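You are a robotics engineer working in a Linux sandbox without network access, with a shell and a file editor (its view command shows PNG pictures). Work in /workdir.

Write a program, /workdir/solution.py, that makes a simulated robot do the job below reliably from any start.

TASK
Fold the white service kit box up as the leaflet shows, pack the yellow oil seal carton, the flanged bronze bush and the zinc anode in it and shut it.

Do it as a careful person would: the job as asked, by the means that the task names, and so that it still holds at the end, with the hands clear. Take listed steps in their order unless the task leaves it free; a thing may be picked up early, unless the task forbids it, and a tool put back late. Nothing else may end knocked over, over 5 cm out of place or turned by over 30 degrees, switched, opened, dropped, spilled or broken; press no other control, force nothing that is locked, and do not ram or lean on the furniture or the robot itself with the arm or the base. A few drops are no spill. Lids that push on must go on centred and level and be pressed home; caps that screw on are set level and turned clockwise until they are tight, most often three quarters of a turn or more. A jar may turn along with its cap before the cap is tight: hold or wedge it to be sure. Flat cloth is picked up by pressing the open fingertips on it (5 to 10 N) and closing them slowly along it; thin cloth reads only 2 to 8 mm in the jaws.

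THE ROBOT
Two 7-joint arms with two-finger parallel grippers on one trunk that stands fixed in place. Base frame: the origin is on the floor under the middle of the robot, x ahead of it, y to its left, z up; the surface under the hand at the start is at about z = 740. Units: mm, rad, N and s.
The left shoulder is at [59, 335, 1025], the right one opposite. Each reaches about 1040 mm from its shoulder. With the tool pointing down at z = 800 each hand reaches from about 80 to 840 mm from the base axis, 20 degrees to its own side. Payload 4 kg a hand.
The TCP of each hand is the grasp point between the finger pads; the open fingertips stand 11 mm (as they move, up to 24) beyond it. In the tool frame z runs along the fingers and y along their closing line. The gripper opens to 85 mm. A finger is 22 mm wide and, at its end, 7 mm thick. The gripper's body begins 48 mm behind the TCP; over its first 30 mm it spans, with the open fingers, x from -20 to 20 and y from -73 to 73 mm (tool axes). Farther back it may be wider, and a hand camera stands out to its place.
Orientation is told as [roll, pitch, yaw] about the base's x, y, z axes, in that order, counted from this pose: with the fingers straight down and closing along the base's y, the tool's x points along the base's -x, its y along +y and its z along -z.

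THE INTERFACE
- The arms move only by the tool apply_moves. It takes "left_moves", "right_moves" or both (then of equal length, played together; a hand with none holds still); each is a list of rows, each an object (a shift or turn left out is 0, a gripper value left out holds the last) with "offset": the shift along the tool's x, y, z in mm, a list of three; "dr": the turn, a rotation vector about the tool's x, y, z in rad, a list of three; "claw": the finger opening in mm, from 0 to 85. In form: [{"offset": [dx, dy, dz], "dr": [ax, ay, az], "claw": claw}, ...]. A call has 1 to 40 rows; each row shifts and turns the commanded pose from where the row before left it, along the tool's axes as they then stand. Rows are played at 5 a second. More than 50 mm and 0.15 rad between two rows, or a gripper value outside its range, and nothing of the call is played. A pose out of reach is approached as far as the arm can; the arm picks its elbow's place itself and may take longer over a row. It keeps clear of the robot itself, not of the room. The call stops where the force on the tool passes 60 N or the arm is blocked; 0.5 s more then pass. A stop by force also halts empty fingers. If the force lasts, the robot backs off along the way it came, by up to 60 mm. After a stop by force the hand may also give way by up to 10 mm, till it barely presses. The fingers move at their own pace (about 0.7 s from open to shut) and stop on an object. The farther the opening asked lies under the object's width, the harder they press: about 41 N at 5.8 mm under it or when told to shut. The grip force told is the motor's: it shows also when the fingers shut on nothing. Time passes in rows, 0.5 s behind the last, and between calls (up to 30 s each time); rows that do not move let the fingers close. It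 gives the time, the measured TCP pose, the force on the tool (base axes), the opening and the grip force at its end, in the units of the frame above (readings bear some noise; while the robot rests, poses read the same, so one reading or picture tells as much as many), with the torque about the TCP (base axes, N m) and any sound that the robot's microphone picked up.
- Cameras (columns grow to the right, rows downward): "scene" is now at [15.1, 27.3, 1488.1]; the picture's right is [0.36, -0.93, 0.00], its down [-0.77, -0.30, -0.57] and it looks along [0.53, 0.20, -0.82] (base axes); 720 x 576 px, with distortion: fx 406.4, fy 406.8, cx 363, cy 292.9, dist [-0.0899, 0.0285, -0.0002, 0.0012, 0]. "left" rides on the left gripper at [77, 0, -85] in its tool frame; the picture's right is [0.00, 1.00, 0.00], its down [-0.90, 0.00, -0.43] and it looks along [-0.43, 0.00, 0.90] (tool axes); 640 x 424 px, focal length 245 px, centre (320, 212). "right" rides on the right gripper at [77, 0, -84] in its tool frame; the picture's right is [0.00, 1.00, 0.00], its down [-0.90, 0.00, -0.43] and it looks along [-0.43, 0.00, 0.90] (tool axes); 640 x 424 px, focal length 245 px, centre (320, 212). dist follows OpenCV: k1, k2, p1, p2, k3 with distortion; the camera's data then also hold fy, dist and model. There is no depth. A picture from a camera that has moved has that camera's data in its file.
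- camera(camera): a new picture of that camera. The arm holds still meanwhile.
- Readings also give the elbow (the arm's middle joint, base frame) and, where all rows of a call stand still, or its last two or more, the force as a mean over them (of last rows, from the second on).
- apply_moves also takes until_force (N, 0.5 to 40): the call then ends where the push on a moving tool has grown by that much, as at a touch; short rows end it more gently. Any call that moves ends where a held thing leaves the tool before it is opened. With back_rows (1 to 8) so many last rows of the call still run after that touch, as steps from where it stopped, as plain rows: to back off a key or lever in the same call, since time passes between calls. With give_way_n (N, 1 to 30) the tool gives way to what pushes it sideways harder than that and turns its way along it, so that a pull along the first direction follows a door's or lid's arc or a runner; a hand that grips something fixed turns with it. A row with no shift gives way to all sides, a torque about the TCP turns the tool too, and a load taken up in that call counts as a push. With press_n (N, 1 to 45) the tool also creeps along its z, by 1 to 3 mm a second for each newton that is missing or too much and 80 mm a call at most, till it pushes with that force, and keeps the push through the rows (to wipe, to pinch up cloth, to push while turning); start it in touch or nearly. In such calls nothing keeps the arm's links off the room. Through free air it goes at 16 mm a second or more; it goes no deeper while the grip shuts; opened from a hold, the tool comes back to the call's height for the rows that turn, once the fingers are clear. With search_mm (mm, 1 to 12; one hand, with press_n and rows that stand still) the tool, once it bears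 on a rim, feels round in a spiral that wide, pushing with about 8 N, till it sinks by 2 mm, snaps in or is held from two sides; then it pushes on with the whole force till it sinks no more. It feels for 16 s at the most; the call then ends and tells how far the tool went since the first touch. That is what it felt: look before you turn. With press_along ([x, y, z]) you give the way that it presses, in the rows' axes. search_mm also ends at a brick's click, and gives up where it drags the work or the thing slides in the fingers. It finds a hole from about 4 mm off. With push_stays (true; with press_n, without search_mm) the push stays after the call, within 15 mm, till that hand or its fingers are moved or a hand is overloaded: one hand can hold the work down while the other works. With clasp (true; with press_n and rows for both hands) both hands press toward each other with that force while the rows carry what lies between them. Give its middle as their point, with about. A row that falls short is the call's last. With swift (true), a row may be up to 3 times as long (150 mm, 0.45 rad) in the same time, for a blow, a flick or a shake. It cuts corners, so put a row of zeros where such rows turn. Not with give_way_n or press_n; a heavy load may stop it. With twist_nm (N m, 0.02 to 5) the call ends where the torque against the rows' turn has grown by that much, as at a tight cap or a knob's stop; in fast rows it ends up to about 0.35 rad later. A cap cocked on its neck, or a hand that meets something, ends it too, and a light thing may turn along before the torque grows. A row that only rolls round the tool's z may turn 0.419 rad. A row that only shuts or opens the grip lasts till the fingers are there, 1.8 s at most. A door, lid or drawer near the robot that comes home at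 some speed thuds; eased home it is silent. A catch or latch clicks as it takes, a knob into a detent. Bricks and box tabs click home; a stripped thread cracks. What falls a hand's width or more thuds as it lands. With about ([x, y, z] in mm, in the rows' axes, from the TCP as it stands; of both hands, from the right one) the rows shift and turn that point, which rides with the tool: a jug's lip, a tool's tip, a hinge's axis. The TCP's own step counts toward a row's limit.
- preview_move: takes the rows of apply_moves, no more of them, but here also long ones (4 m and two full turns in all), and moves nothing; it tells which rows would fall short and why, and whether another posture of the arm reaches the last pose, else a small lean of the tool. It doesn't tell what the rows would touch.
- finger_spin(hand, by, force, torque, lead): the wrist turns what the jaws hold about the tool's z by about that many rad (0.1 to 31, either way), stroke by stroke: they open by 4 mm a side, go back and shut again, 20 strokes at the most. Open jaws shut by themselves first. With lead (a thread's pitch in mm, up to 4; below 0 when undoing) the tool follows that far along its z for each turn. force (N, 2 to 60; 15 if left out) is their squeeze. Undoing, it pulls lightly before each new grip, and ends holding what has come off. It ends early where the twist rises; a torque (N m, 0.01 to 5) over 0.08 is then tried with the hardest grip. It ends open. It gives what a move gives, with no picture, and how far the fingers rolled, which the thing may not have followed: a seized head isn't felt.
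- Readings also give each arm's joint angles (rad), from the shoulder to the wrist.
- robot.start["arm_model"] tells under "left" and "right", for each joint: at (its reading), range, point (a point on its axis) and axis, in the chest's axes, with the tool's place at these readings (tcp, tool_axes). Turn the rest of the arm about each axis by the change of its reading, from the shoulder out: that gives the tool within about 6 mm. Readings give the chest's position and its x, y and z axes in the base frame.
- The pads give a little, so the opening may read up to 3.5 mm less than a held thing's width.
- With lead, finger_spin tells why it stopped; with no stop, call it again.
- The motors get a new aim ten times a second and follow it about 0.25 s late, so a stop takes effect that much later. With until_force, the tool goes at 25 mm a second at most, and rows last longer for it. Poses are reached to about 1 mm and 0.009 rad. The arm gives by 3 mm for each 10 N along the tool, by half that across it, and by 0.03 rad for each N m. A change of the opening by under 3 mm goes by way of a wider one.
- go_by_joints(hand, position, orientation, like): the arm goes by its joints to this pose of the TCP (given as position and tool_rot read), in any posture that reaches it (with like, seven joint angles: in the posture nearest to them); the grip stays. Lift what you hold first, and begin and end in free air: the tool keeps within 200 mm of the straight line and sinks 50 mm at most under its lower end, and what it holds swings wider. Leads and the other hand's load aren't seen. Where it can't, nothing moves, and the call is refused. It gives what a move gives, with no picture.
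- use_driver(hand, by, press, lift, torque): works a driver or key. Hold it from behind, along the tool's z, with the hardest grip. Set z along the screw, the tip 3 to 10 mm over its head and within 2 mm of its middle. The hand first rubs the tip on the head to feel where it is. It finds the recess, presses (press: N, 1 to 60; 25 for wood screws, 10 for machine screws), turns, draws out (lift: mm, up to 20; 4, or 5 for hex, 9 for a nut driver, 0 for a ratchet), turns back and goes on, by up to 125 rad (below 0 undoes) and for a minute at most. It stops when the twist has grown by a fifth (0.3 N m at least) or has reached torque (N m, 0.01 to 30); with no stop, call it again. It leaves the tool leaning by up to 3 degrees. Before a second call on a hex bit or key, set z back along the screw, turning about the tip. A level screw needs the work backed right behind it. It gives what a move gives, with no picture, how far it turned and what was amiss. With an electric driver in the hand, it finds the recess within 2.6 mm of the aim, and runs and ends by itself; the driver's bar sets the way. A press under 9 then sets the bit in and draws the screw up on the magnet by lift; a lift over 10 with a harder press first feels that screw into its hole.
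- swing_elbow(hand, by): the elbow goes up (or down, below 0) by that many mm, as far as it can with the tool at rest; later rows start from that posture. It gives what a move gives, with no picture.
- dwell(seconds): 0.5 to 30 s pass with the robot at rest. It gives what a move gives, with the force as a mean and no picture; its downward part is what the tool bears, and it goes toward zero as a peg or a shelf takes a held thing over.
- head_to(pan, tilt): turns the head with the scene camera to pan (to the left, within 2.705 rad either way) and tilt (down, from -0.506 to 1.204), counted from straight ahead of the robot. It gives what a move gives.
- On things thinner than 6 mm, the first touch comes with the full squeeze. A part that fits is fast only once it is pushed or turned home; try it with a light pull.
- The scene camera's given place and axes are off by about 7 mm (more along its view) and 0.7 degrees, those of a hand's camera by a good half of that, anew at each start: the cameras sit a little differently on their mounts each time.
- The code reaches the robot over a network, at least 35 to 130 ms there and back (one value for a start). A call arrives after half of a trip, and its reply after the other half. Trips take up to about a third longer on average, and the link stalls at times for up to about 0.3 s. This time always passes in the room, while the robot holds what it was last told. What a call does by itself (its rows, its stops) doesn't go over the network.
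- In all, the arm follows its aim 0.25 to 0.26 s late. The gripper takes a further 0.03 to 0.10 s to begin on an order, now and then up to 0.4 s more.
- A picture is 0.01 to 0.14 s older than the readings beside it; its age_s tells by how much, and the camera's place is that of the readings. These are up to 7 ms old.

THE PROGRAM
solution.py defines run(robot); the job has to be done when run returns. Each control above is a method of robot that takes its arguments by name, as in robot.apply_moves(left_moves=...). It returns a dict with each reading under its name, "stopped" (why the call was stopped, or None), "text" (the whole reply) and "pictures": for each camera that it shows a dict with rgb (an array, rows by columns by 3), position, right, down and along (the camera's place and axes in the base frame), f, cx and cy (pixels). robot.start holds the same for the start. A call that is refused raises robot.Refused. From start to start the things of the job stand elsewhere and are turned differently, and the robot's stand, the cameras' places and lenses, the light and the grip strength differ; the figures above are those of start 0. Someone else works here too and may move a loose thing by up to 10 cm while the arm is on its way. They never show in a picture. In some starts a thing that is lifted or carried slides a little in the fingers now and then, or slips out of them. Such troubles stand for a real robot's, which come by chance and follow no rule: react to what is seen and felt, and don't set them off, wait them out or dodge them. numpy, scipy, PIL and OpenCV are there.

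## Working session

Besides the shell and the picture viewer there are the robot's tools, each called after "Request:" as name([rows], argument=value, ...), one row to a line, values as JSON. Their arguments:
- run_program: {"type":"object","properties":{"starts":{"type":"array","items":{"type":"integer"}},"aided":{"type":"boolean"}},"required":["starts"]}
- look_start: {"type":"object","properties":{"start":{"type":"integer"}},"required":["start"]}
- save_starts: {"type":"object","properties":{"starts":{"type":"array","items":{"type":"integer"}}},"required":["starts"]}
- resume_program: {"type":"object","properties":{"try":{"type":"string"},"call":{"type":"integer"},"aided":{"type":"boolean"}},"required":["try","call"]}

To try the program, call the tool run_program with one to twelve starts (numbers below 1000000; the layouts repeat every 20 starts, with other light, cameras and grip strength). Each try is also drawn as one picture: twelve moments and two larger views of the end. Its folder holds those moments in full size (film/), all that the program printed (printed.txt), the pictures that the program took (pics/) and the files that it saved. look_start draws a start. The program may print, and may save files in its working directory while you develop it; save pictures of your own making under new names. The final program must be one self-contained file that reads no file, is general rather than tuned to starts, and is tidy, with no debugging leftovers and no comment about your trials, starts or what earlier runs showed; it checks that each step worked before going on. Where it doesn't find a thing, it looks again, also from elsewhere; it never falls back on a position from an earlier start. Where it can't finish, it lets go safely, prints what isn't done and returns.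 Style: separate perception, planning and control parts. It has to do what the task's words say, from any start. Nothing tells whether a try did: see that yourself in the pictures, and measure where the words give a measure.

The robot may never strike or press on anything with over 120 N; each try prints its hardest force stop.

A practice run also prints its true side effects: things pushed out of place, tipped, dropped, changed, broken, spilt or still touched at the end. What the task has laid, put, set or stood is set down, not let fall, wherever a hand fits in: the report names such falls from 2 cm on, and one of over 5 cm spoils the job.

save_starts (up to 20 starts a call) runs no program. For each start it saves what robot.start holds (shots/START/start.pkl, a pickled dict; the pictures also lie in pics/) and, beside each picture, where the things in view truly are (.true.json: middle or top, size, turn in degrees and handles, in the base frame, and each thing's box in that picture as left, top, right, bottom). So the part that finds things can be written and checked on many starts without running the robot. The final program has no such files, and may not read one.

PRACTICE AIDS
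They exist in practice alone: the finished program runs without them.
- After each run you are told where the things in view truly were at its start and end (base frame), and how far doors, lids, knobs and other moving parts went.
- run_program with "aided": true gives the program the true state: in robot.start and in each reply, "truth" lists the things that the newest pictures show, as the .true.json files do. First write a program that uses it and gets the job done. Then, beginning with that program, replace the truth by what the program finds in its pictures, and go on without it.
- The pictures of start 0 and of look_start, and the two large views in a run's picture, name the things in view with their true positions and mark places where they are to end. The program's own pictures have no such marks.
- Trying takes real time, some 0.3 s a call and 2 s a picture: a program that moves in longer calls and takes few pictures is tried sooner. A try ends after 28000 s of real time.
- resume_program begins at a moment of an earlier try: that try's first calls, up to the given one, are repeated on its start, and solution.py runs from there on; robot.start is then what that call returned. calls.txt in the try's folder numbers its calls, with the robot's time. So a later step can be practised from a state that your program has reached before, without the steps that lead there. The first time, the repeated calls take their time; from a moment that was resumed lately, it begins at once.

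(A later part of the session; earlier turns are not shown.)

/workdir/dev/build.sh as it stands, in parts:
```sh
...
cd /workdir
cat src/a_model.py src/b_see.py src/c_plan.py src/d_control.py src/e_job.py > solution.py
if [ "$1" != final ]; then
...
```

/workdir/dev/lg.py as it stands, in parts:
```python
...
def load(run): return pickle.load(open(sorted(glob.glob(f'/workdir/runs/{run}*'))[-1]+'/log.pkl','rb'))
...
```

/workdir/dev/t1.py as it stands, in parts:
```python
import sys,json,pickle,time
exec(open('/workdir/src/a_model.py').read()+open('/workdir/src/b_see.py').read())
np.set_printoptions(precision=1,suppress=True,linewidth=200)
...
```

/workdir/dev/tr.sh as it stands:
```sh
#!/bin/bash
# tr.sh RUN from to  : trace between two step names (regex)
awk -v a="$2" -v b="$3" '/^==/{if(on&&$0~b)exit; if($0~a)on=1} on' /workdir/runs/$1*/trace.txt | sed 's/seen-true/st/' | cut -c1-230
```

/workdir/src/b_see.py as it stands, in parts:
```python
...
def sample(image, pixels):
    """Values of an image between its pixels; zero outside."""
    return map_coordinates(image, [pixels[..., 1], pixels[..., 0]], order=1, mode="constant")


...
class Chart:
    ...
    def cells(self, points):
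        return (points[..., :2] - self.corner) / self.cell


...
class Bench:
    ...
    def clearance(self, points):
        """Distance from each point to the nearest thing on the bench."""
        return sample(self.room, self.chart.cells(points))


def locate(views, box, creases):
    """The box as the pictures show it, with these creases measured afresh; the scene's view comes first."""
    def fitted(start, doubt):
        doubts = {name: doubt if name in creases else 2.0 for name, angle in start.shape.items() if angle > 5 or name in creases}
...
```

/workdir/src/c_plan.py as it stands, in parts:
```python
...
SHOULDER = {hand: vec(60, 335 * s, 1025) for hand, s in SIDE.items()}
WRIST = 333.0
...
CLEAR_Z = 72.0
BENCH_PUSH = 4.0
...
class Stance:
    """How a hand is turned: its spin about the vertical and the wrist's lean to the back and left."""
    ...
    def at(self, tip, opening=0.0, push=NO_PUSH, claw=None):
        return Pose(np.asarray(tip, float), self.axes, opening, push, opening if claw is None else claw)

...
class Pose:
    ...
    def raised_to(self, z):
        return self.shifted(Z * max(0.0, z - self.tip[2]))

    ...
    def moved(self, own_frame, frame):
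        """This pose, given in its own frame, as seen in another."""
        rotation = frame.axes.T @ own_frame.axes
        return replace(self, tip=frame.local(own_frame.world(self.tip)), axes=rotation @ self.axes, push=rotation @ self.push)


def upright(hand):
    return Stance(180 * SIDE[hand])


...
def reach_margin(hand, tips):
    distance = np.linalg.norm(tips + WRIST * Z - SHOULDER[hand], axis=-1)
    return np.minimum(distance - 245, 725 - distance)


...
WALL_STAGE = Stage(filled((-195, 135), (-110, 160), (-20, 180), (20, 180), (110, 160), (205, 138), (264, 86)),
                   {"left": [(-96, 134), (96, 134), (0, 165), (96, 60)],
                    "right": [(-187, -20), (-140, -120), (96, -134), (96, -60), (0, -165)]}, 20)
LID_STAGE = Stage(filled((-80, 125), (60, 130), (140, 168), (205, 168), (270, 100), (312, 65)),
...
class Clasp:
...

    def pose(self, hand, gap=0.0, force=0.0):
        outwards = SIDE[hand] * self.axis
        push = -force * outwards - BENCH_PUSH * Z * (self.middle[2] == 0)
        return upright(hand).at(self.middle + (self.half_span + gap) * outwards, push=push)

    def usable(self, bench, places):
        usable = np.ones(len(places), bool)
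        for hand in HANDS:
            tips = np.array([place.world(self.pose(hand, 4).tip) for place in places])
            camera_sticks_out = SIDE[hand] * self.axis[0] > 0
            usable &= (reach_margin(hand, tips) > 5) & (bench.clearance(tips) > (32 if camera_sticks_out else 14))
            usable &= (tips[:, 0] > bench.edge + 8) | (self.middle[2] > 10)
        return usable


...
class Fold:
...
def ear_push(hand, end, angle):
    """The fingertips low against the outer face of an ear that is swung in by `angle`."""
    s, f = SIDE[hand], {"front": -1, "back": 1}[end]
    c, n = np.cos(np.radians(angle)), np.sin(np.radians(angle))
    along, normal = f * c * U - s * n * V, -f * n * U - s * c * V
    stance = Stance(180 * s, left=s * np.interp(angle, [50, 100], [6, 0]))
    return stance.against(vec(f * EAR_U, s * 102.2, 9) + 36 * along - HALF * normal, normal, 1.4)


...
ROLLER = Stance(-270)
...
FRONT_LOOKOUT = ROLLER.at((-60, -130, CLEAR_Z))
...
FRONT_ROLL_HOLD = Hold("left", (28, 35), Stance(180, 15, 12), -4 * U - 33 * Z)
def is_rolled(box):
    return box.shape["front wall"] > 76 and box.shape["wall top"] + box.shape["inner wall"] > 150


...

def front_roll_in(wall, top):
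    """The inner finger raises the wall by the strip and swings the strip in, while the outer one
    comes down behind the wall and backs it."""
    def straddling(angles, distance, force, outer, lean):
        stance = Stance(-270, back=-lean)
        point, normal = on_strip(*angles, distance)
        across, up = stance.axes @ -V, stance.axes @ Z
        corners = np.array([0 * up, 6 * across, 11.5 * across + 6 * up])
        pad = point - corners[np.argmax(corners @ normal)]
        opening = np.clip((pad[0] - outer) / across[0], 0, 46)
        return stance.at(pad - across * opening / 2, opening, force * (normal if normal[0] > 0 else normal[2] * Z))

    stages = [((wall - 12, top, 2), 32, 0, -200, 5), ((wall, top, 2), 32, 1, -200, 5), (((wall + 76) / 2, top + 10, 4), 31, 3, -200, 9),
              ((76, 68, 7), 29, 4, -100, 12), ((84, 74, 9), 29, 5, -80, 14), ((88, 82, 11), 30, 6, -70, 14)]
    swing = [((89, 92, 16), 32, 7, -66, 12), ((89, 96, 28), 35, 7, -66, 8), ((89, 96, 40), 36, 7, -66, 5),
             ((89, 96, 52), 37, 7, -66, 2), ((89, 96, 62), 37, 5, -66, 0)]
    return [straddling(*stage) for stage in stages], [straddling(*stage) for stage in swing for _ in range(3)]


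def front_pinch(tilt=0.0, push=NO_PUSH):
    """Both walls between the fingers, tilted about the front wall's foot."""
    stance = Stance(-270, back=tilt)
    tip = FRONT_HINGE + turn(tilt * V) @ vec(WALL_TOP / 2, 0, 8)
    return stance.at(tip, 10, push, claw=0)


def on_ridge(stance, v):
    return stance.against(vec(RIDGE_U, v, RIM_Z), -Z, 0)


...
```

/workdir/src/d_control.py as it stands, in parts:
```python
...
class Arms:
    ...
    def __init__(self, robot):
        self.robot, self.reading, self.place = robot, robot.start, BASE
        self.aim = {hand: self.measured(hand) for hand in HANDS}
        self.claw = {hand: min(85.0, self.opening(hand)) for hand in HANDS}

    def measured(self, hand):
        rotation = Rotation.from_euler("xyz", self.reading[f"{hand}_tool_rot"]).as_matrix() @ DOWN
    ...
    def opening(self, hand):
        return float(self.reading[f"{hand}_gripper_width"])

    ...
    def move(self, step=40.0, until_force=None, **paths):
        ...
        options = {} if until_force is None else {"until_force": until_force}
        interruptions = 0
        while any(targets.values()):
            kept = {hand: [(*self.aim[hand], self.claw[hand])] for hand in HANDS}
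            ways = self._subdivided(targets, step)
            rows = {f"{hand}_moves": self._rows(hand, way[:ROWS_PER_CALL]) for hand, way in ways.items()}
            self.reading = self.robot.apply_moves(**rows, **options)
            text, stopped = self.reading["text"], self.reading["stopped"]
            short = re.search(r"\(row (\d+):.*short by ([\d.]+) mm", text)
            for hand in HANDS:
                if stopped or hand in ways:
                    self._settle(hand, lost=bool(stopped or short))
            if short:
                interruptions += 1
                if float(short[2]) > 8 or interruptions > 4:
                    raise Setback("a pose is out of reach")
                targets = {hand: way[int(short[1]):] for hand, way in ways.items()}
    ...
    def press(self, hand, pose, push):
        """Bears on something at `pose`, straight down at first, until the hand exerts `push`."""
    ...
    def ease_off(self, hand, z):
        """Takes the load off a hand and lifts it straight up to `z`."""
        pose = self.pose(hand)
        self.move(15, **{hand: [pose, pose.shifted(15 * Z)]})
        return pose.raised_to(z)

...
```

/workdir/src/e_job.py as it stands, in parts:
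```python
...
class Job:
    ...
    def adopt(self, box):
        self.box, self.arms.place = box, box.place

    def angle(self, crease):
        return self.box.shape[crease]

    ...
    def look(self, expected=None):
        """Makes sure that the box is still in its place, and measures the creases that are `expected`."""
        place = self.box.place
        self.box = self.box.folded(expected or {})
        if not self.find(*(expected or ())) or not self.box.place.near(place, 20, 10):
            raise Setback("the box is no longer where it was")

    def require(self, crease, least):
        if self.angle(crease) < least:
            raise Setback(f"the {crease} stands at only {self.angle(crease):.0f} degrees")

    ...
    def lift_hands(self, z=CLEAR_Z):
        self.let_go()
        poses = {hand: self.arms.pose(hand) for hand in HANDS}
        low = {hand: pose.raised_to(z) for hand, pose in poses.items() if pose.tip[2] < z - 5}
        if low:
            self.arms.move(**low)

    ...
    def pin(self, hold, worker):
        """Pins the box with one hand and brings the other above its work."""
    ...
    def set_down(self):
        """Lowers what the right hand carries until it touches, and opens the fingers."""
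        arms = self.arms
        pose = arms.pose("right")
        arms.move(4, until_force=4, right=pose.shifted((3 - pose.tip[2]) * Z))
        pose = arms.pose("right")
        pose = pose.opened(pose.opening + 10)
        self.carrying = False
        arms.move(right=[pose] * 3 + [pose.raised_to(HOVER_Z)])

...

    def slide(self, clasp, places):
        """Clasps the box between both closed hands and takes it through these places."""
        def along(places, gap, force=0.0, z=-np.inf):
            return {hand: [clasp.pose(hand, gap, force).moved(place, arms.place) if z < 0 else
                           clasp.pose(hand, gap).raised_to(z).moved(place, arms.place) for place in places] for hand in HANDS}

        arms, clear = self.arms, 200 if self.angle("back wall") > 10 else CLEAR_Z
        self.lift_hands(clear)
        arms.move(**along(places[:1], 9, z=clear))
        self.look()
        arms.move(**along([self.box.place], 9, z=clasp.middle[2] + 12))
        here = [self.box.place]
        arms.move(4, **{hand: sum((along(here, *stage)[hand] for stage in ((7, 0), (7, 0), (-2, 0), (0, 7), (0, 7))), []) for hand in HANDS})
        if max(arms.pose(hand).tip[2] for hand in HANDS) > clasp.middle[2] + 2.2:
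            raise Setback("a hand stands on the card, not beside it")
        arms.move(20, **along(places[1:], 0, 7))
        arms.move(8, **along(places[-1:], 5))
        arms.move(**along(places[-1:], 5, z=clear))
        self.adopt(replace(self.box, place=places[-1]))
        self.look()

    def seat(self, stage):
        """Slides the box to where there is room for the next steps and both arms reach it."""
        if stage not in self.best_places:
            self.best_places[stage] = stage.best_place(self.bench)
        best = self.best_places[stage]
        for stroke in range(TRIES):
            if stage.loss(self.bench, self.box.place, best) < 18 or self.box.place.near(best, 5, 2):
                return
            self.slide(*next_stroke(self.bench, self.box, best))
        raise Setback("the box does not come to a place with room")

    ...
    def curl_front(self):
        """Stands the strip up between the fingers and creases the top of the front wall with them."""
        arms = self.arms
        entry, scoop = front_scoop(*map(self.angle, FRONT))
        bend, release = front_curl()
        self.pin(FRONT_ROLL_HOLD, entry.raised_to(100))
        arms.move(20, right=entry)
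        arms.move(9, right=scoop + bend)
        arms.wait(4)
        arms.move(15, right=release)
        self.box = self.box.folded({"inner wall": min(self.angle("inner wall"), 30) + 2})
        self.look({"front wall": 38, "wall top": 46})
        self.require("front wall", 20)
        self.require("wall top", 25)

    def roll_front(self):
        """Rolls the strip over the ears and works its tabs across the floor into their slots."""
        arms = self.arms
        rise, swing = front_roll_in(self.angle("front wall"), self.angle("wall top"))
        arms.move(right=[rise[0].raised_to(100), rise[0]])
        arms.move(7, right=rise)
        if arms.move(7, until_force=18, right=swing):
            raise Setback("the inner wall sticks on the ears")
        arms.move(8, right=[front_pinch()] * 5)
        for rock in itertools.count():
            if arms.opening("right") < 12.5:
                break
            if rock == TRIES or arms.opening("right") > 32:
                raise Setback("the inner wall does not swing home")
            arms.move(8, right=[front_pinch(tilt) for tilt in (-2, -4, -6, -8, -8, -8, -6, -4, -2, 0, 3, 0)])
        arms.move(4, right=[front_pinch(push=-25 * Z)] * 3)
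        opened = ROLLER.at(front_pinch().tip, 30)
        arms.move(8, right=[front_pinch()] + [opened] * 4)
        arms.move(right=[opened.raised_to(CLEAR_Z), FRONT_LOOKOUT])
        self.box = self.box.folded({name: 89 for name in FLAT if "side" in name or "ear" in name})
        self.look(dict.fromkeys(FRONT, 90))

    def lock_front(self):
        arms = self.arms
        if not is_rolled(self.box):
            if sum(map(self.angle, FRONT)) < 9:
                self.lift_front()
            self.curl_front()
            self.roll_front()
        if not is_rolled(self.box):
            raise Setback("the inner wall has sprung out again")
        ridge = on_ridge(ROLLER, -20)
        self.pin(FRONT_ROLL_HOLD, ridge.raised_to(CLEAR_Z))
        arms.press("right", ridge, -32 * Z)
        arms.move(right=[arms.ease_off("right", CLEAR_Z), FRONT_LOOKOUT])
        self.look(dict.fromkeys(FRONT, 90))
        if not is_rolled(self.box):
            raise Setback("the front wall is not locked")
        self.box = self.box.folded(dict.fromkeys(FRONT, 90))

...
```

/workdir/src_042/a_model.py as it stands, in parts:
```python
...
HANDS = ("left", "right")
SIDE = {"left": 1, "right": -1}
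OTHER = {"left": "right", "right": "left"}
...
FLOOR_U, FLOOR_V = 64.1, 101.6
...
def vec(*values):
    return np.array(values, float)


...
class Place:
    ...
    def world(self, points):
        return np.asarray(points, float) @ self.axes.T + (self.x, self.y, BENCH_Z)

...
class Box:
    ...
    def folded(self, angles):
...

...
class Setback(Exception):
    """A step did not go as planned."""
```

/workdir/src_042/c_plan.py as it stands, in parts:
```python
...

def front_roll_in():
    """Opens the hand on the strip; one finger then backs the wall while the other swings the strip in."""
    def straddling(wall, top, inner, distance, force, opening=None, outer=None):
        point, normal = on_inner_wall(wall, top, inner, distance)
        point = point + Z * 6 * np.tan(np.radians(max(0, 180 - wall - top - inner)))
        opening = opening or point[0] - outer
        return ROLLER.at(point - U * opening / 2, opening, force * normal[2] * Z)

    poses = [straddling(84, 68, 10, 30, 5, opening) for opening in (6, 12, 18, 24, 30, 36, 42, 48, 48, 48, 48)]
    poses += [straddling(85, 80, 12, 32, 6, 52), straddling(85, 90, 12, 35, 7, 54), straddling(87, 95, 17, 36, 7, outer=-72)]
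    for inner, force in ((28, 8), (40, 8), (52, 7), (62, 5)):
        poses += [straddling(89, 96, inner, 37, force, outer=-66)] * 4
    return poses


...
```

```bash
cd /workdir; head -32 runs/047_start4/trace.txt | cut -c1-200; echo; dev/tr.sh 047_start2 "roll the front" "wing" | cut -c1-150|grep -v bear_down; echo; dev/tr.sh 047_start16 "roll the front" "wing" | cut -c1-170 | grep -v "bear_down\|let_go\|withdraw\|lift_front\|wedge"; grep -B4 "!!" runs/047_start15/trace.txt | cut -c1-250
```

```text
== find the blank
1 7s step_aside:1385 |l [380 480 300] e[-47 310 -26] P[0 1 0] w85 |r [470 -272 299] e[0 0 0] P[0 0 0] w85 box(551,108,4)
2 13s step_aside:1385 |l [380 480 300] e[0 0 0] P[0 0 0] w85 |r [380 -480 300] e[-90 -208 1] P[0 0 0] w85 
3 14s overview:1324 |l [380 480 300] e[0 0 0] P[0 0 0] w85 |r [380 -480 300] e[0 0 0] P[0 0 0] w85 
5 22s survey:1448 |l [-36 134 171] e[-1 -2 1] P[0 0 0] w85 |r [-54 -122 168] e[-1 1 -2] P[0 1 1] w85 
8 28s survey:1448 |l [-42 27 170] e[1 1 0] P[0 0 1] w85 |r [-61 -253 168] e[2 0 -2] P[-1 0 0] w85 
10 31s survey:1448 |l [-26 266 168] e[-1 0 -2] P[-1 -1 0] w85 |r [-47 -12 169] e[-1 2 -1] P[-1 0 0] w85 
   part oil seal carton scene {} 0.36 [ 2.5 -1.   1. ]
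   part bronze bush scene {} 0.21 [3.  3.5 1. ]
   part zinc anode scene {} 0.42 [-4.5  0.5  0. ]
12 37s slide:1467 |l [-1 160 73] e[-1 0 1] P[0 -1 0] w0 |r [0 -161 72] e[0 -2 0] P[0 -1 -1] w0 
   st 343 [-1.  -0.2 -0.3]   
16 39s slide:1469 |l [-1 160 12] e[-1 0 0] P[0 0 0] w0 |r [1 -160 10] e[1 0 -2] P[1 0 -2] w0 
17 42s slide:1471 |l [0 149 -1] e[1 3 1] P[0 -3 -6] w0 |r [0 -147 3] e[1 -1 5] P[0 3 -7] w0 carton@[708 -127 753] bush@[627 -115 755] anode@[548 -104 753] tray@[627 -115 745]
!! Try 1 to fold up the right side: a hand stands on the card, not beside it.
18 45s withdraw:1437 |l [2 150 221] e[2 1 1] P[1 -1 -1] w0 |r [1 -146 218] e[1 1 -2] P[0 0 0] w0 
19 48s withdraw:1439 |l [-146 383 287] e[-147 233 67] P[0 0 -1] w0 |r [1 -145 219] e[0 1 -1] P[0 0 0] w0 
20 52s withdraw:1439 |l [-145 382 287] e[0 0 0] P[0 0 -1] w0 |r [-208 -575 287] e[-208 -429 68] P[0 0 0] w0 
21 55s withdraw:1440 |l [-113 280 199] e[-1 0 -1] P[0 0 0] w85 |r [-145 -199 197] e[-1 0 -3] P[0 1 0] w85 
   st 607 [-1.  -0.7 -0.1]  RS=0/-0 
25 62s slide:1467 |l [0 160 74] e[0 0 2] P[0 0 0] w0 |r [1 -158 71] e[1 2 -1] P[-1 0 1] w0 
   st 331 [-0.6 -0.5 -0.2]   
29 64s slide:1469 |l [0 160 13] e[0 0 1] P[0 0 1] w0 |r [0 -162 14] e[0 -2 2] P[0 0 0] w0 
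30 67s slide:1471 |l [0 153 0] e[1 6 2] P[-1 -11 -5] w0 |r [4 -151 9] e[5 -5 11] P[1 8 -19] w0 box(552,110,3) bush@[629 -111 755] anode@[550 -99 753] tray@[629 -111 745]
!! Try 2 to fold up the right side: a hand stands on the card, not beside it.
31 70s withdraw:1437 |l [0 153 218] e[0 0 -2] P[0 0 0] w0 |r [4 -150 221] e[0 1 1] P[-1 0 1] w0 box(552,108,3)
32 73s withdraw:1439 |l [-145 385 286] e[-145 232 67] P[0 -1 0] w0 |r [4 -150 221] e[0 0 0] P[0 0 1] w0 
33 77s withdraw:1439 |l [-144 384 286] e[0 0 0] P[0 1 0] w0 |r [-209 -574 287] e[-213 -424 67] P[0 1 0] w0 
34 80s withdraw:1440 |l [-114 279 200] e[-2 -3 0] P[0 0 1] w85 |r [-143 -195 198] e[1 2 -2] P[0 0 0] w85 
   st 601 [-0.8 -0.5 -0.2]  RS=-0/0 
38 87s slide:1467 |l [0 159 68] e[0 -1 -4] P[0 1 0] w0 |r [-1 -161 74] e[-1 -2 2] P[-1 0 0] w0 
   st 325 [-0.6 -0.5 -0.3]   

== roll the front wall over and lock it
108 216s let_go:1416 |l [3 43 18] e[1 -1 0] P[0 0 0] w0 
109 217s let_go:1416 |l [1 44 72] e[-1 0 0] P[1 0 0] w0 
110 220s travel:1394 |l [-20 30 72] e[0 -1 0] P[0 1 0] w0 |r [-141 -116 71] e[-1 0 -1] P[1 1 0] w0 
   st 250 [-0.6  0.   0.2]   
   st 174 [-1.  -0.3  0.2]   
120 228s lift_front:1551 |r [-141 -116 11] e[-1 0 1] P[1 0 1] w0 
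121 230s wedge:1496 |r [-140 -107 0] e[1 -6 0] P[0 9 -4] w0 
122 233s lift_front:1555 |r [-117 -105 54] e[0 -7 -4] P[3 10 1] w0 FW=44 WT=4 IW=2
123 234s lift_front:1557 |r [-118 -121 73] e[1 1 1] P[0 1 0] w0 FW=16 WT=1
124 235s let_go:1416 |l [-19 30 20] e[1 -2 1] P[0 1 0] w0 
125 236s let_go:1416 |l [-20 30 26] e[0 -1 1] P[1 0 0] w0 
126 237s lift_front:1559 |l [28 37 26] e[0 2 1] P[0 0 0] w0 
   st 200 [ 0.1 -0.9  0.6]  FW=17/16 
   st 171 [ 0.  -1.3  0.6]   
136 246s pin:1399 |r [-128 -19 98] e[0 1 -2] P[0 0 1] w71 
137 248s curl_front:1570 |r [-128 -20 10] e[0 0 0] P[1 1 -1] w71 
138 254s curl_front:1571 |r [-103 -20 24] e[-1 1 4] P[2 -2 -6] w5 FW=28 WT=73 IW=12
139 258s curl_front:1572 |l [28 35 5] e[6 -2 15] P[-2 1 -31] w0 |r [-103 -20 23] e[-1 1 4] P[2 -2 -5] w5 WT=75
140 261s curl_front:1573 |r [-83 -27 98] e[0 0 1] P[0 0 0] w40 WT=41 IW=1
   st 357 [-0.3 -1.3  0.7]  FW=35/29 WT=27/41 BADANGLE
144 269s roll_front:1583 |r [-159 -21 37] e[2 -1 -1] P[0 0 1] w46 
145 274s roll_front:1584 |r [-49 -20 41] e[1 1 4] P[0 0 -6] w45 FW=89 WT=76 IW=10
146 278s roll_front:1585 |r [-54 -19 15] e[1 1 6] P[2 -1 -8] w23 WT=99 RS=90 IW=56
147 279s roll_front:1587 |r [-55 -19 15] e[5 1 5] P[-4 -1 -5] w21 IW=61
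148 283s roll_front:1593 |r [-59 -19 17] e[1 1 8] P[1 1 -12] w13 WT=72 RS=88 IW=101
149 286s roll_front:1593 |r [-61 -19 16] e[0 1 7] P[4 2 -11] w9 IW=109
150 288s roll_front:1594 |r [-61 -19 15] e[4 6 25] P[1 -1 -34] w9 WT=76 IW=105
151 290s roll_front:1596 |r [-61 -20 9] e[0 0 -1] P[-1 0 0] w30 IW=102
152 292s roll_front:1597 |r [-60 -130 73] e[0 0 1] P[-1 0 0] w0 
   st 211 [-0.2 -1.2  0.8]  FW=86/90 WT=94/77 IW=62/102 BADANGLE
156 302s pin:1399 |r [-62 -19 71] e[-1 1 -1] P[-1 0 0] w0 WT=78
157 304s lock_front:1612 |r [-60 -21 45] e[4 4 21] P[0 0 -28] w0 heard: click, click WT=88 IW=92
158 305s lock_front:1612 |r [-60 -21 45] e[5 5 24] P[0 0 -30] w0 
159 306s lock_front:1613 |r [-60 -21 62] e[0 0 1] P[0 1 1] w0 WT=90 IW=89
160 308s lock_front:1613 |r [-59 -131 72] e[1 -1 0] P[0 0 0] w0 
   st 214 [-0.3 -1.2  0.8]  FW=87/89 WT=94/90 IW=84/89 
164 319s let_go:1416 |l [28 36 19] e[0 1 -1] P[1 0 0] w0 
165 320s let_go:1416 |l [28 34 72] e[0 -2 0] P[0 0 0] w0 
166 323s slide:1467 |l [-20 124 71] e[-1 0 -1] P[0 0 0] w0 |r [-20 -123 72] e[0 0 0] P[0 0 -1] w0 
   st 370 [-0.3 -0.7  0.7]   
170 326s slide:1469 |l [-20 123 40] e[0 -1 0] P[0 0 0] w0 |r [-21 -124 42] e[-1 -1 2] P[0 0 -1] w0 
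171 328s slide:1471 |l [-20 114 28] e[0 3 0] P[0 -6 0] w0 |r [-19 -115 28] e[2 -5 -1] P[0 8 -1] w0 RS=92
172 331s slide:1474 |l [-68 21 28] e[0 4 0] P[-1 -8 -1] w0 |r [-89 -207 28] e[1 -4 -1] P[0 8 0] w0 box(380,121,0)
173 332s slide:1475 |l [-66 24 28] e[0 -1 0] P[1 0 -1] w0 |r [-90 -212 28] e[0 1 0] P[0 -1 0] w0 
174 333s slide:1476 |l [-67 25 72] e[0 1 0] P[1 1 1] w0 |r [-90 -213 72] e[0 0 0] P[-1 0 0] w0 
   st 360 [ 0.2 -1.3  0. ]   

== roll the front wall over and lock it
122 244s travel:1394 |l [-19 31 71] e[1 1 -1] P[-1 0 1] w0 |r [-139 -115 72] e[1 1 0] P[0 0 0] w0 
   st 190 [0.9 1.2 0.2]   
   st 102 [0.8 1.2 0.1]   
   st 178 [ 0.6 -0.2  0. ]  FW=17/16 
   st 157 [ 0.4 -0.3 -0. ]   
148 273s pin:1399 |r [-128 -22 101] e[0 -2 1] P[0 0 1] w70 RS=90
149 275s curl_front:1570 |r [-128 -20 11] e[-1 0 1] P[1 0 -1] w70 
150 281s curl_front:1571 |r [-102 -20 24] e[-1 2 5] P[1 -1 -10] w4 FW=32 IW=6 WT=77
151 285s curl_front:1572 |l [28 35 4] e[6 -1 14] P[-3 0 -32] w0 |r [-102 -20 24] e[-1 2 5] P[1 -1 -9] w3 box(430,221,-1)
152 288s curl_front:1573 |r [-84 -26 95] e[-1 0 -2] P[0 0 0] w40 FW=29 IW=1 WT=43
   st 301 [ 0.6 -0.  -0.2]  FW=30/29 WT=43/43 
156 296s roll_front:1583 |r [-156 -22 38] e[1 -2 -2] P[2 1 0] w46 
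157 301s roll_front:1584 |r [-49 -18 41] e[1 3 3] P[0 0 -4] w45 FW=87 IW=9 WT=80
158 305s roll_front:1585 |r [-53 -20 14] e[1 1 5] P[1 0 -1] w25 stopped in row 17 (right hand): the held thing left the tool; the commanded pose is now the measured one F
159 307s roll_front:1585 |l [28 36 5] e[6 0 15] P[0 0 -3] w0 |r [-53 -20 14] e[1 1 5] P[2 1 0] w25 stopped in row 3 (left hand): the force on the tool changed by as much 
!! Try 1 to roll the front wall over and lock it: the inner wall sticks on the ears.
   st 653 [-0.2  1.2  0. ]  FW=48/50 WT=83/55 IW=-2/27 BADANGLE
== roll the front wall over and lock it
167 336s travel:1394 |l [30 35 72] e[1 0 0] P[0 0 0] w0 |r [-77 -20 100] e[0 0 0] P[0 1 0] w61 
   st 355 [0.4 0.3 0.1]   
   st 298 [0.5 0.2 0.1]   
177 344s curl_front:1570 |r [-75 -21 40] e[2 -1 2] P[0 1 -2] w61 
178 349s curl_front:1571 |r [-89 -21 38] e[4 0 21] P[0 1 1] w5 stopped in row 17 (right hand): the held thing left the tool; the commanded pose is now the measured one IW
179 350s curl_front:1571 |l [27 36 4] e[6 1 16] P[0 -1 -34] w0 |r [-101 -21 24] e[0 1 5] P[0 0 -4] w5 FW=28 IW=17 WT=69
180 355s curl_front:1572 |l [27 36 4] e[6 1 16] P[0 -1 -33] w0 |r [-101 -21 24] e[0 1 5] P[1 0 -3] w5 
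181 358s curl_front:1573 |r [-82 -26 97] e[1 1 1] P[1 0 0] w40 FW=40 IW=11 WT=52
   st 344 [5.6 0.4 0.1] BADPLACE FW=33/40 WT=35/52 BADANGLE
185 367s roll_front:1583 |r [-144 -20 52] e[-2 0 1] P[0 0 0] w46 
186 371s roll_front:1584 |r [-50 -21 38] e[0 1 1] P[1 -1 -2] w43 FW=86 IW=22 WT=78
187 375s roll_front:1585 |r [-53 -20 12] e[1 1 3] P[-2 0 -3] w27 stopped in row 17 (right hand): the held thing left the tool; the commanded pose is now the measured one 
188 377s roll_front:1585 |l [26 36 5] e[6 1 16] P[1 0 -4] w0 |r [-54 -20 12] e[0 1 3] P[-1 1 -1] w23 stopped in row 3 (left hand): the force on the tool changed by as muc
!! Try 2 to roll the front wall over and lock it: the inner wall sticks on the ears.
   st 793 [ 0.3  1.4 -0.2]  FW=48/50 WT=64/56 IW=23/29 
== roll the front wall over and lock it
196 407s travel:1394 |l [28 35 72] e[0 0 0] P[0 1 0] w0 |r [-80 -17 98] e[-3 3 -2] P[1 0 -1] w63 
   st 309 [ 0.9  0.8 -0.1]   
   st 253 [ 0.7  0.3 -0.1]   
206 417s curl_front:1570 |r [-76 -22 37] e[1 -2 1] P[0 -1 0] w63 
207 421s curl_front:1571 |r [-89 -20 38] e[4 1 21] P[0 1 2] w5 stopped in row 17 (right hand): the held thing left the tool; the commanded pose is now the measured one IW
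208 423s curl_front:1571 |l [28 36 4] e[7 -1 19] P[-1 -1 -42] w0 |r [-101 -20 24] e[0 2 5] P[2 -1 -6] w6 FW=28 IW=13 WT=73
209 428s curl_front:1572 |l [28 36 4] e[7 -1 19] P[-2 -1 -42] w0 |r [-101 -20 24] e[0 2 5] P[1 -2 -5] w6 
210 431s curl_front:1573 |r [-85 -26 98] e[-2 1 1] P[-1 0 0] w40 FW=41 IW=11 WT=55
   st 213 [ 0.7 -0.2 -0.1]  FW=45/41 WT=31/55 BADANGLE
214 440s roll_front:1583 |r [-143 -21 52] e[-2 -1 0] P[1 1 0] w46 
215 444s roll_front:1584 |r [-48 -21 38] e[2 0 1] P[1 0 -2] w44 FW=84 IW=24 WT=78
216 448s roll_front:1585 |r [-55 -19 14] e[-1 1 5] P[4 2 -7] w23 FW=91 IW=56 WT=98
217 450s roll_front:1587 |r [-57 -19 14] e[4 1 5] P[1 3 -6] w21 FW=88 IW=65 WT=94
218 453s roll_front:1593 |r [-62 -19 14] e[-1 1 5] P[7 4 -12] w9 IW=110 WT=70
219 455s roll_front:1594 |r [-62 -19 13] e[2 7 23] P[7 4 -36] w10 heard: click, click IW=100 WT=81
220 457s roll_front:1596 |r [-58 -19 9] e[3 1 0] P[0 0 0] w30 
221 459s roll_front:1597 |r [-59 -131 74] e[1 -1 2] P[0 0 0] w0 
   st 205 [ 0.3 -0.2 -0. ]  FW=83/89 WT=70/81 IW=92/98 BADANGLE
225 469s pin:1399 |r [-63 -19 74] e[-3 1 2] P[0 0 -1] w0 
226 471s lock_front:1612 |r [-58 -19 45] e[6 6 21] P[1 0 -31] w0 FW=91 IW=85 WT=94
227 472s lock_front:1613 |r [-57 -20 57] e[1 -1 -3] P[1 0 0] w0 
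228 474s lock_front:1613 |r [-58 -129 73] e[2 1 1] P[-1 0 0] w0 
   st 206 [ 0.3 -0.3  0. ]  FW=85/89 WT=100/94 IW=60/85 BADANGLE
234 487s slide:1467 |l [-18 123 70] e[2 0 -2] P[-1 0 0] w0 |r [-20 -126 70] e[0 -2 -2] P[1 0 1] w0 
   st 344 [0.3 0.3 0.1]   
238 490s slide:1469 |l [-23 125 39] e[-3 1 -1] P[0 0 -1] w0 |r [-20 -124 39] e[0 0 -1] P[-1 0 0] w0 
239 492s slide:1471 |l [-20 114 27] e[0 3 -1] P[1 -7 -1] w0 |r [-20 -115 28] e[1 -4 -2] P[0 6 0] w0 
240 494s slide:1474 |l [-37 92 27] e[2 3 -1] P[-1 -6 0] w0 |r [-34 -136 27] e[2 -4 -2] P[0 5 0] w0 box(402,200,0)
241 495s slide:1475 |l [-38 98 27] e[1 1 -1] P[1 1 0] w0 |r [-34 -142 28] e[2 0 0] P[0 1 0] w0 
242 496s slide:1476 |l [-37 98 73] e[2 0 1] P[0 -1 0] w0 |r [-33 -142 71] e[2 -1 -1] P[0 1 1] w0 
   st 338 [0.5 0.3 0.8]   
143 256s bear_down:1408 |l [28 35 5] e[3 1 11] P[0 -2 -28] w0 
144 256s bear_down:1408 |l [28 35 5] e[6 0 14] P[-2 0 -31] w0 
   st 140 [-1.3 -0.4 -0.3]   
148 259s pin:1399 |r [-126 -36 97] e[3 -16 -3] P[0 1 0] w70 right hand out of reach, approached as far as the arm can: row 3 (row 3: the arm would meet the other arm; sho 
!! Try 1 to roll the front wall over and lock it: a pose is out of reach.
```

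```bash
cd /workdir; cat > /tmp/q.py <<'EOF'
exec(open('/workdir/dev/lg.py').read())
L=load('047_start15')
for e in L:
    if e['n'] in (110,126,144,148,165,166,167,168,169,170) and e['call']!='camera':
        print(e['n'],e['where'][-1:],vec(*list(e['box'][0].values())[:3]))
        for h in HANDS: print('   ',h,vec(*e[h+'_position']),np.round(e[h+'_joint angles'],2).tolist(),vec(*e[h+'_elbow']))
print([l for l in L[147]['text'].split('\n') if 'reach' in l])
EOF
python3 /tmp/q.py; cat dev/t6.py; for r in 2 15; do dev/tr.sh 047_start$r "right wing" "XXX" | grep -v "bear_down\|let_go\|travel" | cut -c1-150 | tail -42; echo; done | head -48
```

```text
110 ['fold_ears:1533'] [388.2 289.5  -9.7]
    left [397.9 338.8 765.8] [-0.48, 0.67, -0.36, 2.16, 0.07, 0.4, 0.28] [ 286.1  454.7 1357.5]
    right [274.5 153.5 773.8] [1.25, 0.79, 0.19, 1.66, -0.29, 0.62, -1.07] [ 158.7  -48.8 1319.1]
126 ['bear_down:1406'] [387.2 289.2  -9.7]
    left [378.4 327.  775.7] [-0.34, 0.73, -0.32, 1.97, 0.09, 0.78, 0.14] [ 319.8  428.7 1342.6]
    right [230.9 198.2 836.2] [1.61, 0.85, 0.65, 1.41, -0.55, 1.06, -2.59] [  57.2  -10.6 1301.9]
144 ['bear_down:1408'] [386.9 289.8 -10.3]
    left [427.4 323.2 767.7] [-0.31, 0.79, -0.32, 1.83, 0.11, 0.83, 0.12] [ 342.7  428.5 1322.1]
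    right [247.3 188.5 834.7] [1.58, 0.85, 0.66, 1.43, -0.56, 1.06, -2.55] [  64.   -12.3 1298.3]
148 ['pin:1399'] [386.7 289.6 -10.3]
    left [427.4 323.3 767.7] [-0.31, 0.79, -0.32, 1.83, 0.11, 0.83, 0.12] [ 342.7  428.5 1322.1]
    right [254.8 276.7 853.3] [1.6, 1.01, 0.71, 1.01, -0.5, 1.27, -2.77] [  56.3   28.3 1245.8]
166 ['curl_front:1570'] [387.4 289.8 -10.5]
    left [427.3 323.8 767.8] [-0.41, 0.83, -0.48, 1.82, 0.26, 0.86, -0.02] [ 339.5  458.9 1312.3]
    right [256.1 295.4 764. ] [1.5, 1.12, 0.44, 0.97, -0.29, 1.1, -2.92] [  91.7   44.9 1205.1]
167 ['curl_front:1571'] [387.4 289.8 -10.5]
    left [427.3 323.8 767.8] [-0.41, 0.83, -0.48, 1.82, 0.26, 0.86, -0.02] [ 339.5  458.9 1312.3]
    right [291.9 283.5 784.3] [1.05, 1.12, 0.12, 0.92, -0.58, 1.23, -2.53] [ 251.3   -3.8 1205.9]
168 ['curl_front:1572'] [387.4 289.8 -10.5]
    left [427.3 323.7 767.8] [-0.41, 0.83, -0.48, 1.82, 0.26, 0.86, -0.02] [ 339.5  458.9 1312.3]
    right [291.7 283.1 783.7] [1.05, 1.12, 0.12, 0.92, -0.59, 1.23, -2.53] [ 255.5   -2.2 1206.9]
169 ['curl_front:1573'] [387.4 289.8 -10.5]
    left [427.2 323.8 767.8] [-0.41, 0.83, -0.48, 1.82, 0.26, 0.86, -0.02] [ 337.1  459.6 1312.5]
    right [303.2 274.5 857. ] [1.2, 0.94, 0.26, 1.0, -0.44, 1.2, -2.65] [ 188.7  -13.7 1271.5]
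['right hand out of reach, approached as far as the arm can: row 3 (row 3: the arm would meet the other arm; short by 18.0 mm and 0.017 rad)']
exec(open('/workdir/dev/lg.py').read())
import json,time
def plan(B,box,tag):
    o=f'{tag} edge {B.edge:.0f} ({box.place.x:.0f},{box.place.y:.0f},{box.place.yaw:.0f})'
    for st,shape in ((WALL_STAGE,FLAT),(LID_STAGE,{**FLAT,**{k:90 for k in FLAT if 'side' in k or 'ear' in k or k in FRONT}}),(PACK_STAGE,{**dict.fromkeys(FLAT,90),'back wall':36,'lid':2,'flap':58})):
        box=replace(box,shape=shape); best=st.best_place(B); o+=f' || best({best.x:.0f},{best.y:.0f},{best.yaw:.0f}) m{st.merit(B,*vec(best.x,best.y),best.yaw):.0f} l{st.loss(B,box.place,best):.0f}'
        for k in range(4):
            if st.loss(B,box.place,best)<18 or box.place.near(best,5,2): break
            try: c,pl=next_stroke(B,box,best)
            except Setback: o+=' STUCK'; break
            out=BASE.local(Rim.placed(replace(box,place=BASE),RIM.points[::4],RIM.owners[::4]))
            box=replace(box,place=pl[-1]); o+=f" c{[i for i,x in enumerate(CLASPS) if x is c][0]}x{len(pl)} r{B.clearance(np.array([p.world(out) for p in pl])).min():.0f}"
    print(o)
if len(sys.argv)==1:
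  for s in range(20):
    st=pickle.load(open(f'/workdir/shots/{s}/start.pkl','rb'))
    t=json.load(open(f'/workdir/shots/{s}/pics/000_scene.true.json')); t=t['things'] if isinstance(t,dict) else t
    b=[x for x in t if x['name']==PFX][0]
    M={c:np.zeros(6) for c in MOUNT_DOUBT}; vs=[View(c,st['pictures'][c],M[c],np.zeros((0,4))) for c in M]
    box,_=fit_box(vs,Box(Place(*b['centre'][:2],wrapped(b['yaw']+90)),FLAT),{},tuple(M),reaches=(16,10,6,4,3))
    plan(Bench(vs[0],box.place),box,s)
238 430s fold:1519 |l [283 15 3] e[0 0 -1] P[0 0 0] w0 
239 435s fold:1520 |l [230 15 26] e[2 0 2] P[-5 0 2] w0 flap=103
240 442s fold:1521 |l [230 15 26] e[2 0 2] P[-4 1 1] w0 |r [164 -20 7] e[3 9 30] P[7 0 -41] w0 
241 444s fold:1522 |l [214 110 85] e[-1 0 0] P[1 0 0] w0 flap=60
   st 388 [ 0.2 -1.2  0.4]  flap=58/60 
== raise the lid
   st 314 [2.  0.3 0.5]   
   st 325 [ 1.6 -0.1  0.4]   
258 469s raise_lid:1625 |l [224 20 17] e[-1 0 3] P[2 1 -3] w2 flap=90
259 475s raise_lid:1626 |l [84 21 173] e[-1 1 0] P[0 -1 3] w2 BW=73 lid=9 flap=44
260 479s raise_lid:1627 |l [84 21 172] e[-1 1 0] P[0 0 2] w2 |r [-20 -25 4] e[3 5 14] P[1 0 -26] w0 
261 482s raise_lid:1628 |l [174 21 129] e[-1 1 2] P[-1 -2 -1] w2 BW=42 lid=3 flap=62
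262 484s raise_lid:1629 |l [159 22 177] e[-2 2 2] P[1 0 1] w45 BW=35 lid=1
265 489s raise_lid:1631 |l [79 201 191] e[-1 1 1] P[0 0 0] w85 |r [-18 -215 111] e[2 0 1] P[0 1 1] w85 
   st 540 [ 0.6 -0.2 -0.1]  BW=34/34 lid=2/0 flap=58/60 
== pack the oil seal carton
269 497s hover_over:1648 |r [5 -193 90] e[1 0 -1] P[1 0 0] w74 
   part oil seal carton right {'on_card': np.False_} 0.67 [ 2. -1.  1.]
271 499s pack:1667 |r [2 -194 38] e[-2 -1 -1] P[0 0 1] w74 
272 500s pack:1668 |r [4 -192 15] e[0 1 0] P[-1 0 -1] w74 
273 502s pack:1670 |r [4 -194 10] e[0 -1 0] P[1 1 0] w53 
Traceback (most recent call last):
  File "solution.py", line 1883, in run
    job.run()
    ~~~~~~~^^
  File "solution.py", line 1771, in run
    while steps and self.attempt(steps[0]):
                    ~~~~~~~~~~~~^^^^^^^^^^
  File "solution.py", line 1763, in attempt
    step.action()
    ~~~~~~~~~~~^^
  File "solution.py", line 1881, in <lambda>
    job.steps = lambda: [replace(s, action=lambda s=s: (spy.say('==', s.name), s.action())) for s in steps[FIRST:LAST]]
                                                                               ~~~~~~~~^^
  File "solution.py", line 1673, in pack
    arms.move(right=carry_path(part, grasp))
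                    ~~~~~~~~~~^^^^^^^^^^^^^
  File "solution.py", line 1074, in carry_path
    stops = [(0, np.copysign(215, v))] * (u > 40 and abs(v) > FLOOR_V) + [part.spot]
            ~~~~~~~~~~~~~~~~~~~~~~~~~~~^~~~~~~~~~~~~~~~~~~~~~~~~~~~~~~
TypeError: can't multiply sequence by non-int of type 'numpy.bool'


265 482s fold:1519 |l [282 15 5] e[-1 0 1] P[0 1 0] w0 
266 487s fold:1520 |l [231 14 25] e[3 0 1] P[-6 1 0] w0 flap=103
267 494s fold:1521 |l [230 14 25] e[2 0 1] P[-5 1 0] w0 |r [164 -19 7] e[4 7 29] P[5 0 -40] w0 
268 496s fold:1522 |l [213 111 85] e[-2 1 0] P[0 -1 1] w0 flap=60
   st 340 [-0.6 -0.5 -0.5]  flap=59/60 
```

```bash
cd /workdir; python3 - <<'EOF'
p='src/c_plan.py'; s=open(p).read()
s=s.replace('''    distance = np.linalg.norm(tips + WRIST * Z - SHOULDER[hand], axis=-1)
    return np.minimum(distance - 245, 725 - distance)''','''    """How far the wrist over these fingertips stays within its reach and off the other shoulder."""
    own, other = (np.linalg.norm(tips + WRIST * Z - SHOULDER[name], axis=-1) for name in (hand, OTHER[hand]))
    return np.min([own - 245, 725 - own, other - 200], axis=0)''')
s=s.replace('{"left": [(-96, 134), (96, 134), (0, 165), (96, 60)],\n                    "right": [(-187, -20),','{"left": [(-45, 140), (-78, 66), (96, 134), (0, 165), (96, 60)],\n                    "right": [(-190, -20),')
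s=s.replace("stance = Stance(180 * s, left=s * np.interp(angle, [50, 100], [6, 0]))","stance = Stance(180 * s, np.interp(angle, [20, 75], [10, 0]) * (f < 0), s * np.interp(angle, [50, 100], [6, 0]))")
s=s.replace("(32 if camera_sticks_out else 14)","(34 if camera_sticks_out else 21)")
s=s.replace("stops = [(0, np.copysign(215, v))] * (u > 40 and abs(v) > FLOOR_V) + [part.spot]","stops = [(0, np.copysign(215, v)), part.spot] if u > 40 and abs(v) > FLOOR_V else [part.spot]")
s=s.replace('''    return box.shape["front wall"] > 76 and box.shape["wall top"] + box.shape["inner wall"] > 150''','''    """The front wall stays upright only while the inner wall is caught behind it."""
    return box.shape["front wall"] > 72''')
s=s.replace("def front_roll_in(wall, top):","def front_roll_in():")
s=s.replace("stages = [((wall - 12, top, 2), 32, 0, -200, 5), ((wall, top, 2), 32, 1, -200, 5), (((wall + 76) / 2, top + 10, 4), 31, 3, -200, 9),",
 "stages = [((14, 44, 2), 32, 0, -200, 5), ((33, 46, 2), 32, 1, -200, 5), ((56, 56, 4), 31, 3, -200, 9),")
s=s.replace('''    swing = [((89, 92, 16), 32, 7, -66, 12), ((89, 96, 28), 35, 7, -66, 8), ((89, 96, 40), 36, 7, -66, 5),
             ((89, 96, 52), 37, 7, -66, 2), ((89, 96, 62), 37, 5, -66, 0)]
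    return [straddling(*stage) for stage in stages], [straddling(*stage) for stage in swing for _ in range(3)]''','''    stages += [((89, 92, 16), 32, 7, -66, 12)] * 3 + [((89, 96, 28), 35, 7, -66, 8)] * 3
    swing = [((89, 96, 40), 36, 7, -66, 5), ((89, 96, 52), 37, 7, -66, 2), ((89, 96, 62), 37, 5, -66, 0)]
    return [straddling(*stage) for stage in stages], [straddling(*stage) for stage in swing for _ in range(3)]''')
open(p,'w').write(s)

p='src/b_see.py'; s=open(p).read()
s=s.replace('''        return sample(self.room, self.chart.cells(points))
''','''        return sample(self.room, self.chart.cells(points))

    def mark(self, point):
        """Notes a thing that was felt at this point."""
        self.room = np.minimum(self.room, np.linalg.norm((self.chart.points - point)[..., :2], axis=-1))
''')
open(p,'w').write(s)

p='src/d_control.py'; s=open(p).read()
s=s.replace('''        self.claw = {hand: min(85.0, self.opening(hand)) for hand in HANDS}
''','''        self.claw = {hand: min(85.0, self.opening(hand)) for hand in HANDS}
        self.clicks = 0
''')
s=s.replace('''            short = re.search''','''            self.clicks += text.count("click")
            short = re.search''')
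open(p,'w').write(s)

p='src/e_job.py'; s=open(p).read()
a=s.index('    def slide('); b=s.index('    def seat(')
s=s[:a]+'''    def slide(self, clasp, places):
        """Clasps the box between both closed hands and takes it through these places."""
        def move(step, *stages):
            arms.move(step, **{hand: [clasp.pose(hand, *grip).moved(place, arms.place) for place, *grip in stages] for hand in HANDS})

        arms, clear = self.arms, 200 if self.angle("back wall") > 10 else CLEAR_Z
        self.lift_hands(clear)
        move(40, (places[0], 7, 0, clear))
        self.look()
        here = self.box.place
        move(40, (here, 7, 0, clasp.middle[2] + 16))
        move(5, (here, 7), (here, 7))
        for hand in HANDS:
            if (tip := arms.pose(hand).tip)[2] > clasp.middle[2] + 2.2:
                self.bench.mark(here.world(tip))
                raise Setback("a hand has come down on something beside the box")
        move(4, (here, -2), (here, 0, 7), (here, 0, 7))
        move(20, *((place, 0, 7) for place in places[1:]))
        move(8, (places[-1], 4))
        move(40, (places[-1], 4, 0, clear))
        self.adopt(replace(self.box, place=places[-1]))
        self.look()

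'''+s[b:]
s=s.replace('''        self.box = self.box.folded({"inner wall": min(self.angle("inner wall"), 30) + 2})
        self.look({"front wall": 38, "wall top": 46})
        self.require("front wall", 20)
        self.require("wall top", 25)
''','''        self.box = self.box.folded({"inner wall": 4})
        self.look({"front wall": 32, "wall top": 44})
        self.require("wall top", 52 - self.angle("front wall"))
''')
s=s.replace('''        rise, swing = front_roll_in(self.angle("front wall"), self.angle("wall top"))
''','''        rise, swing = front_roll_in()
''')
s=s.replace('''        if arms.move(7, until_force=18, right=swing):
            raise Setback("the inner wall sticks on the ears")
        arms.move(8, right=[front_pinch()] * 5)
''','''        if arms.push("right")[2] < -20:
            raise Setback("the inner wall sticks on the ears")
        arms.move(7, right=swing + [front_pinch()] * 5)
''')
s=s.replace('''        arms = self.arms
        if not is_rolled(self.box):
            if sum(''','''        arms = self.arms
        if not is_rolled(self.box):
            arms.clicks = 0
            if sum(''')
s=s.replace('''        ridge = on_ridge(ROLLER, -20)
        self.pin(FRONT_ROLL_HOLD, ridge.raised_to(CLEAR_Z))
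        arms.press("right", ridge, -32 * Z)
        arms.move(right=[arms.ease_off("right", CLEAR_Z), FRONT_LOOKOUT])
''','''        for v in (-20, -55, 15):
            ridge = on_ridge(ROLLER, v)
            self.pin(FRONT_ROLL_HOLD, ridge.raised_to(CLEAR_Z))
            arms.press("right", ridge, -32 * Z)
            arms.move(right=arms.ease_off("right", CLEAR_Z))
            if arms.clicks >= 2:
                break
        arms.move(right=FRONT_LOOKOUT)
''')
open(p,'w').write(s)
p='src/c_plan.py'; s=open(p).read()
s=s.replace('''    def pose(self, hand, gap=0.0, force=0.0):
        outwards = SIDE[hand] * self.axis
        push = -force * outwards - BENCH_PUSH * Z * (self.middle[2] == 0)
        return upright(hand).at(self.middle + (self.half_span + gap) * outwards, push=push)
''','''    def pose(self, hand, gap=0.0, force=0.0, above=None):
        outwards = SIDE[hand] * self.axis
        push = -force * outwards - BENCH_PUSH * Z * (self.middle[2] == 0)
        pose = upright(hand).at(self.middle + (self.half_span + gap) * outwards, push=push)
        return pose if above is None else pose.raised_to(above)
''')
open(p,'w').write(s)
EOF
python3 dev/t6.py
```

```text
0 edge 178 (346,184,19) || best(400,190,0) m9 l152 c1x10 r34 || best(355,140,10) m5 l151 c3x9 r30 || best(415,140,0) m18 l12
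1 edge 230 (381,174,21) || best(435,190,0) m14 l232 c0x11 r19 || best(405,140,0) m14 l181 c3x6 r35 || best(420,150,0) m18 l3
2 edge 230 (496,184,66) || best(420,180,0) m11 l452 c5x22 r22 || best(370,130,0) m9 l184 c3x9 r28 || best(420,140,0) m18 l6
3 edge 282 (488,92,-29) || best(420,130,0) m18 l74 c0x15 r18 || best(390,100,0) m17 l159 c3x5 r39 || best(420,140,0) m18 l1
4 edge 378 (549,107,4) || best(480,150,0) m14 l172 c1x9 r12 || best(455,140,0) m-1 l50 c3x3 r50 || best(470,130,0) m14 l2
5 edge 278 (430,158,-4) || best(425,140,0) m18 l4 || best(405,140,0) m16 l5 || best(420,140,0) m18 l5
6 edge 278 (411,91,-1) || best(425,140,0) m18 l157 c0x6 r15 || best(400,130,0) m17 l3 || best(420,140,0) m18 l0
7 edge 178 (461,90,95) || best(385,60,0) m16 l380 c0x31 r33 || best(340,100,0) m11 l157 c3x6 r37 || best(400,110,0) m17 l6
8 edge 230 (449,149,-2) || best(430,150,0) m18 l1 || best(395,120,0) m17 l164 c3x7 r41 || best(420,140,0) m18 l1
9 edge 178 (368,180,29) || best(410,180,0) m11 l173 c1x13 r34 || best(360,140,15) m7 l152 c3x10 r27 || best(420,140,0) m18 l11
10 edge 282 (437,300,-21) || best(420,230,5) m1 l50 c0x14 r35 || best(390,220,5) m-21 l63 c3x4 r51 || best(405,210,0) m8 l16
11 edge 230 (425,157,-27) || best(425,140,0) m18 l60 c0x10 r27 || best(395,120,0) m15 l38 c3x4 r51 || best(420,140,0) m18 l1
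12 edge 282 (448,221,-28) || best(440,210,0) m11 l60 c0x11 r26 || best(400,190,0) m10 l58 c3x5 r68 || best(420,160,0) m16 l6
13 edge 182 (507,126,85) || best(410,180,0) m7 l638 c5x32 r14 c0x10 r20 || best(365,140,0) m7 l153 c3x6 r20 || best(420,150,0) m17 l9
14 edge 378 (594,135,65) || best(485,110,0) m17 l638 c5x13 r13 c1x15 r29 || best(450,140,0) m-3 l71 c3x5 r45 || best(470,130,0) m14 l8
15 edge 178 (376,141,69) || best(380,160,0) m8 l449 c5x17 r16 c0x5 r26 || best(325,120,10) m5 l151 c3x9 r26 || best(390,110,0) m17 l12
16 edge 274 (515,204,74) || best(440,220,0) m10 l661 c5x17 r14 c0x11 r32 || best(400,200,0) m5 l72 c3x5 r55 || best(415,170,0) m14 l5
17 edge 178 (360,184,-3) || best(385,170,0) m2 l27 c0x5 r17 || best(335,130,5) m-1 l145 c3x8 r17 || best(380,140,0) m12 l13
18 edge 230 (398,187,59) || best(425,140,0) m18 l282 c5x10 r63 c0x11 r35 || best(375,100,0) m15 l158 c3x6 r35 || best(420,140,0) m18 l3
19 edge 178 (411,187,-7) || best(415,190,5) m5 l18 || best(375,140,0) m6 l153 c3x8 r16 || best(420,150,0) m16 l9
```

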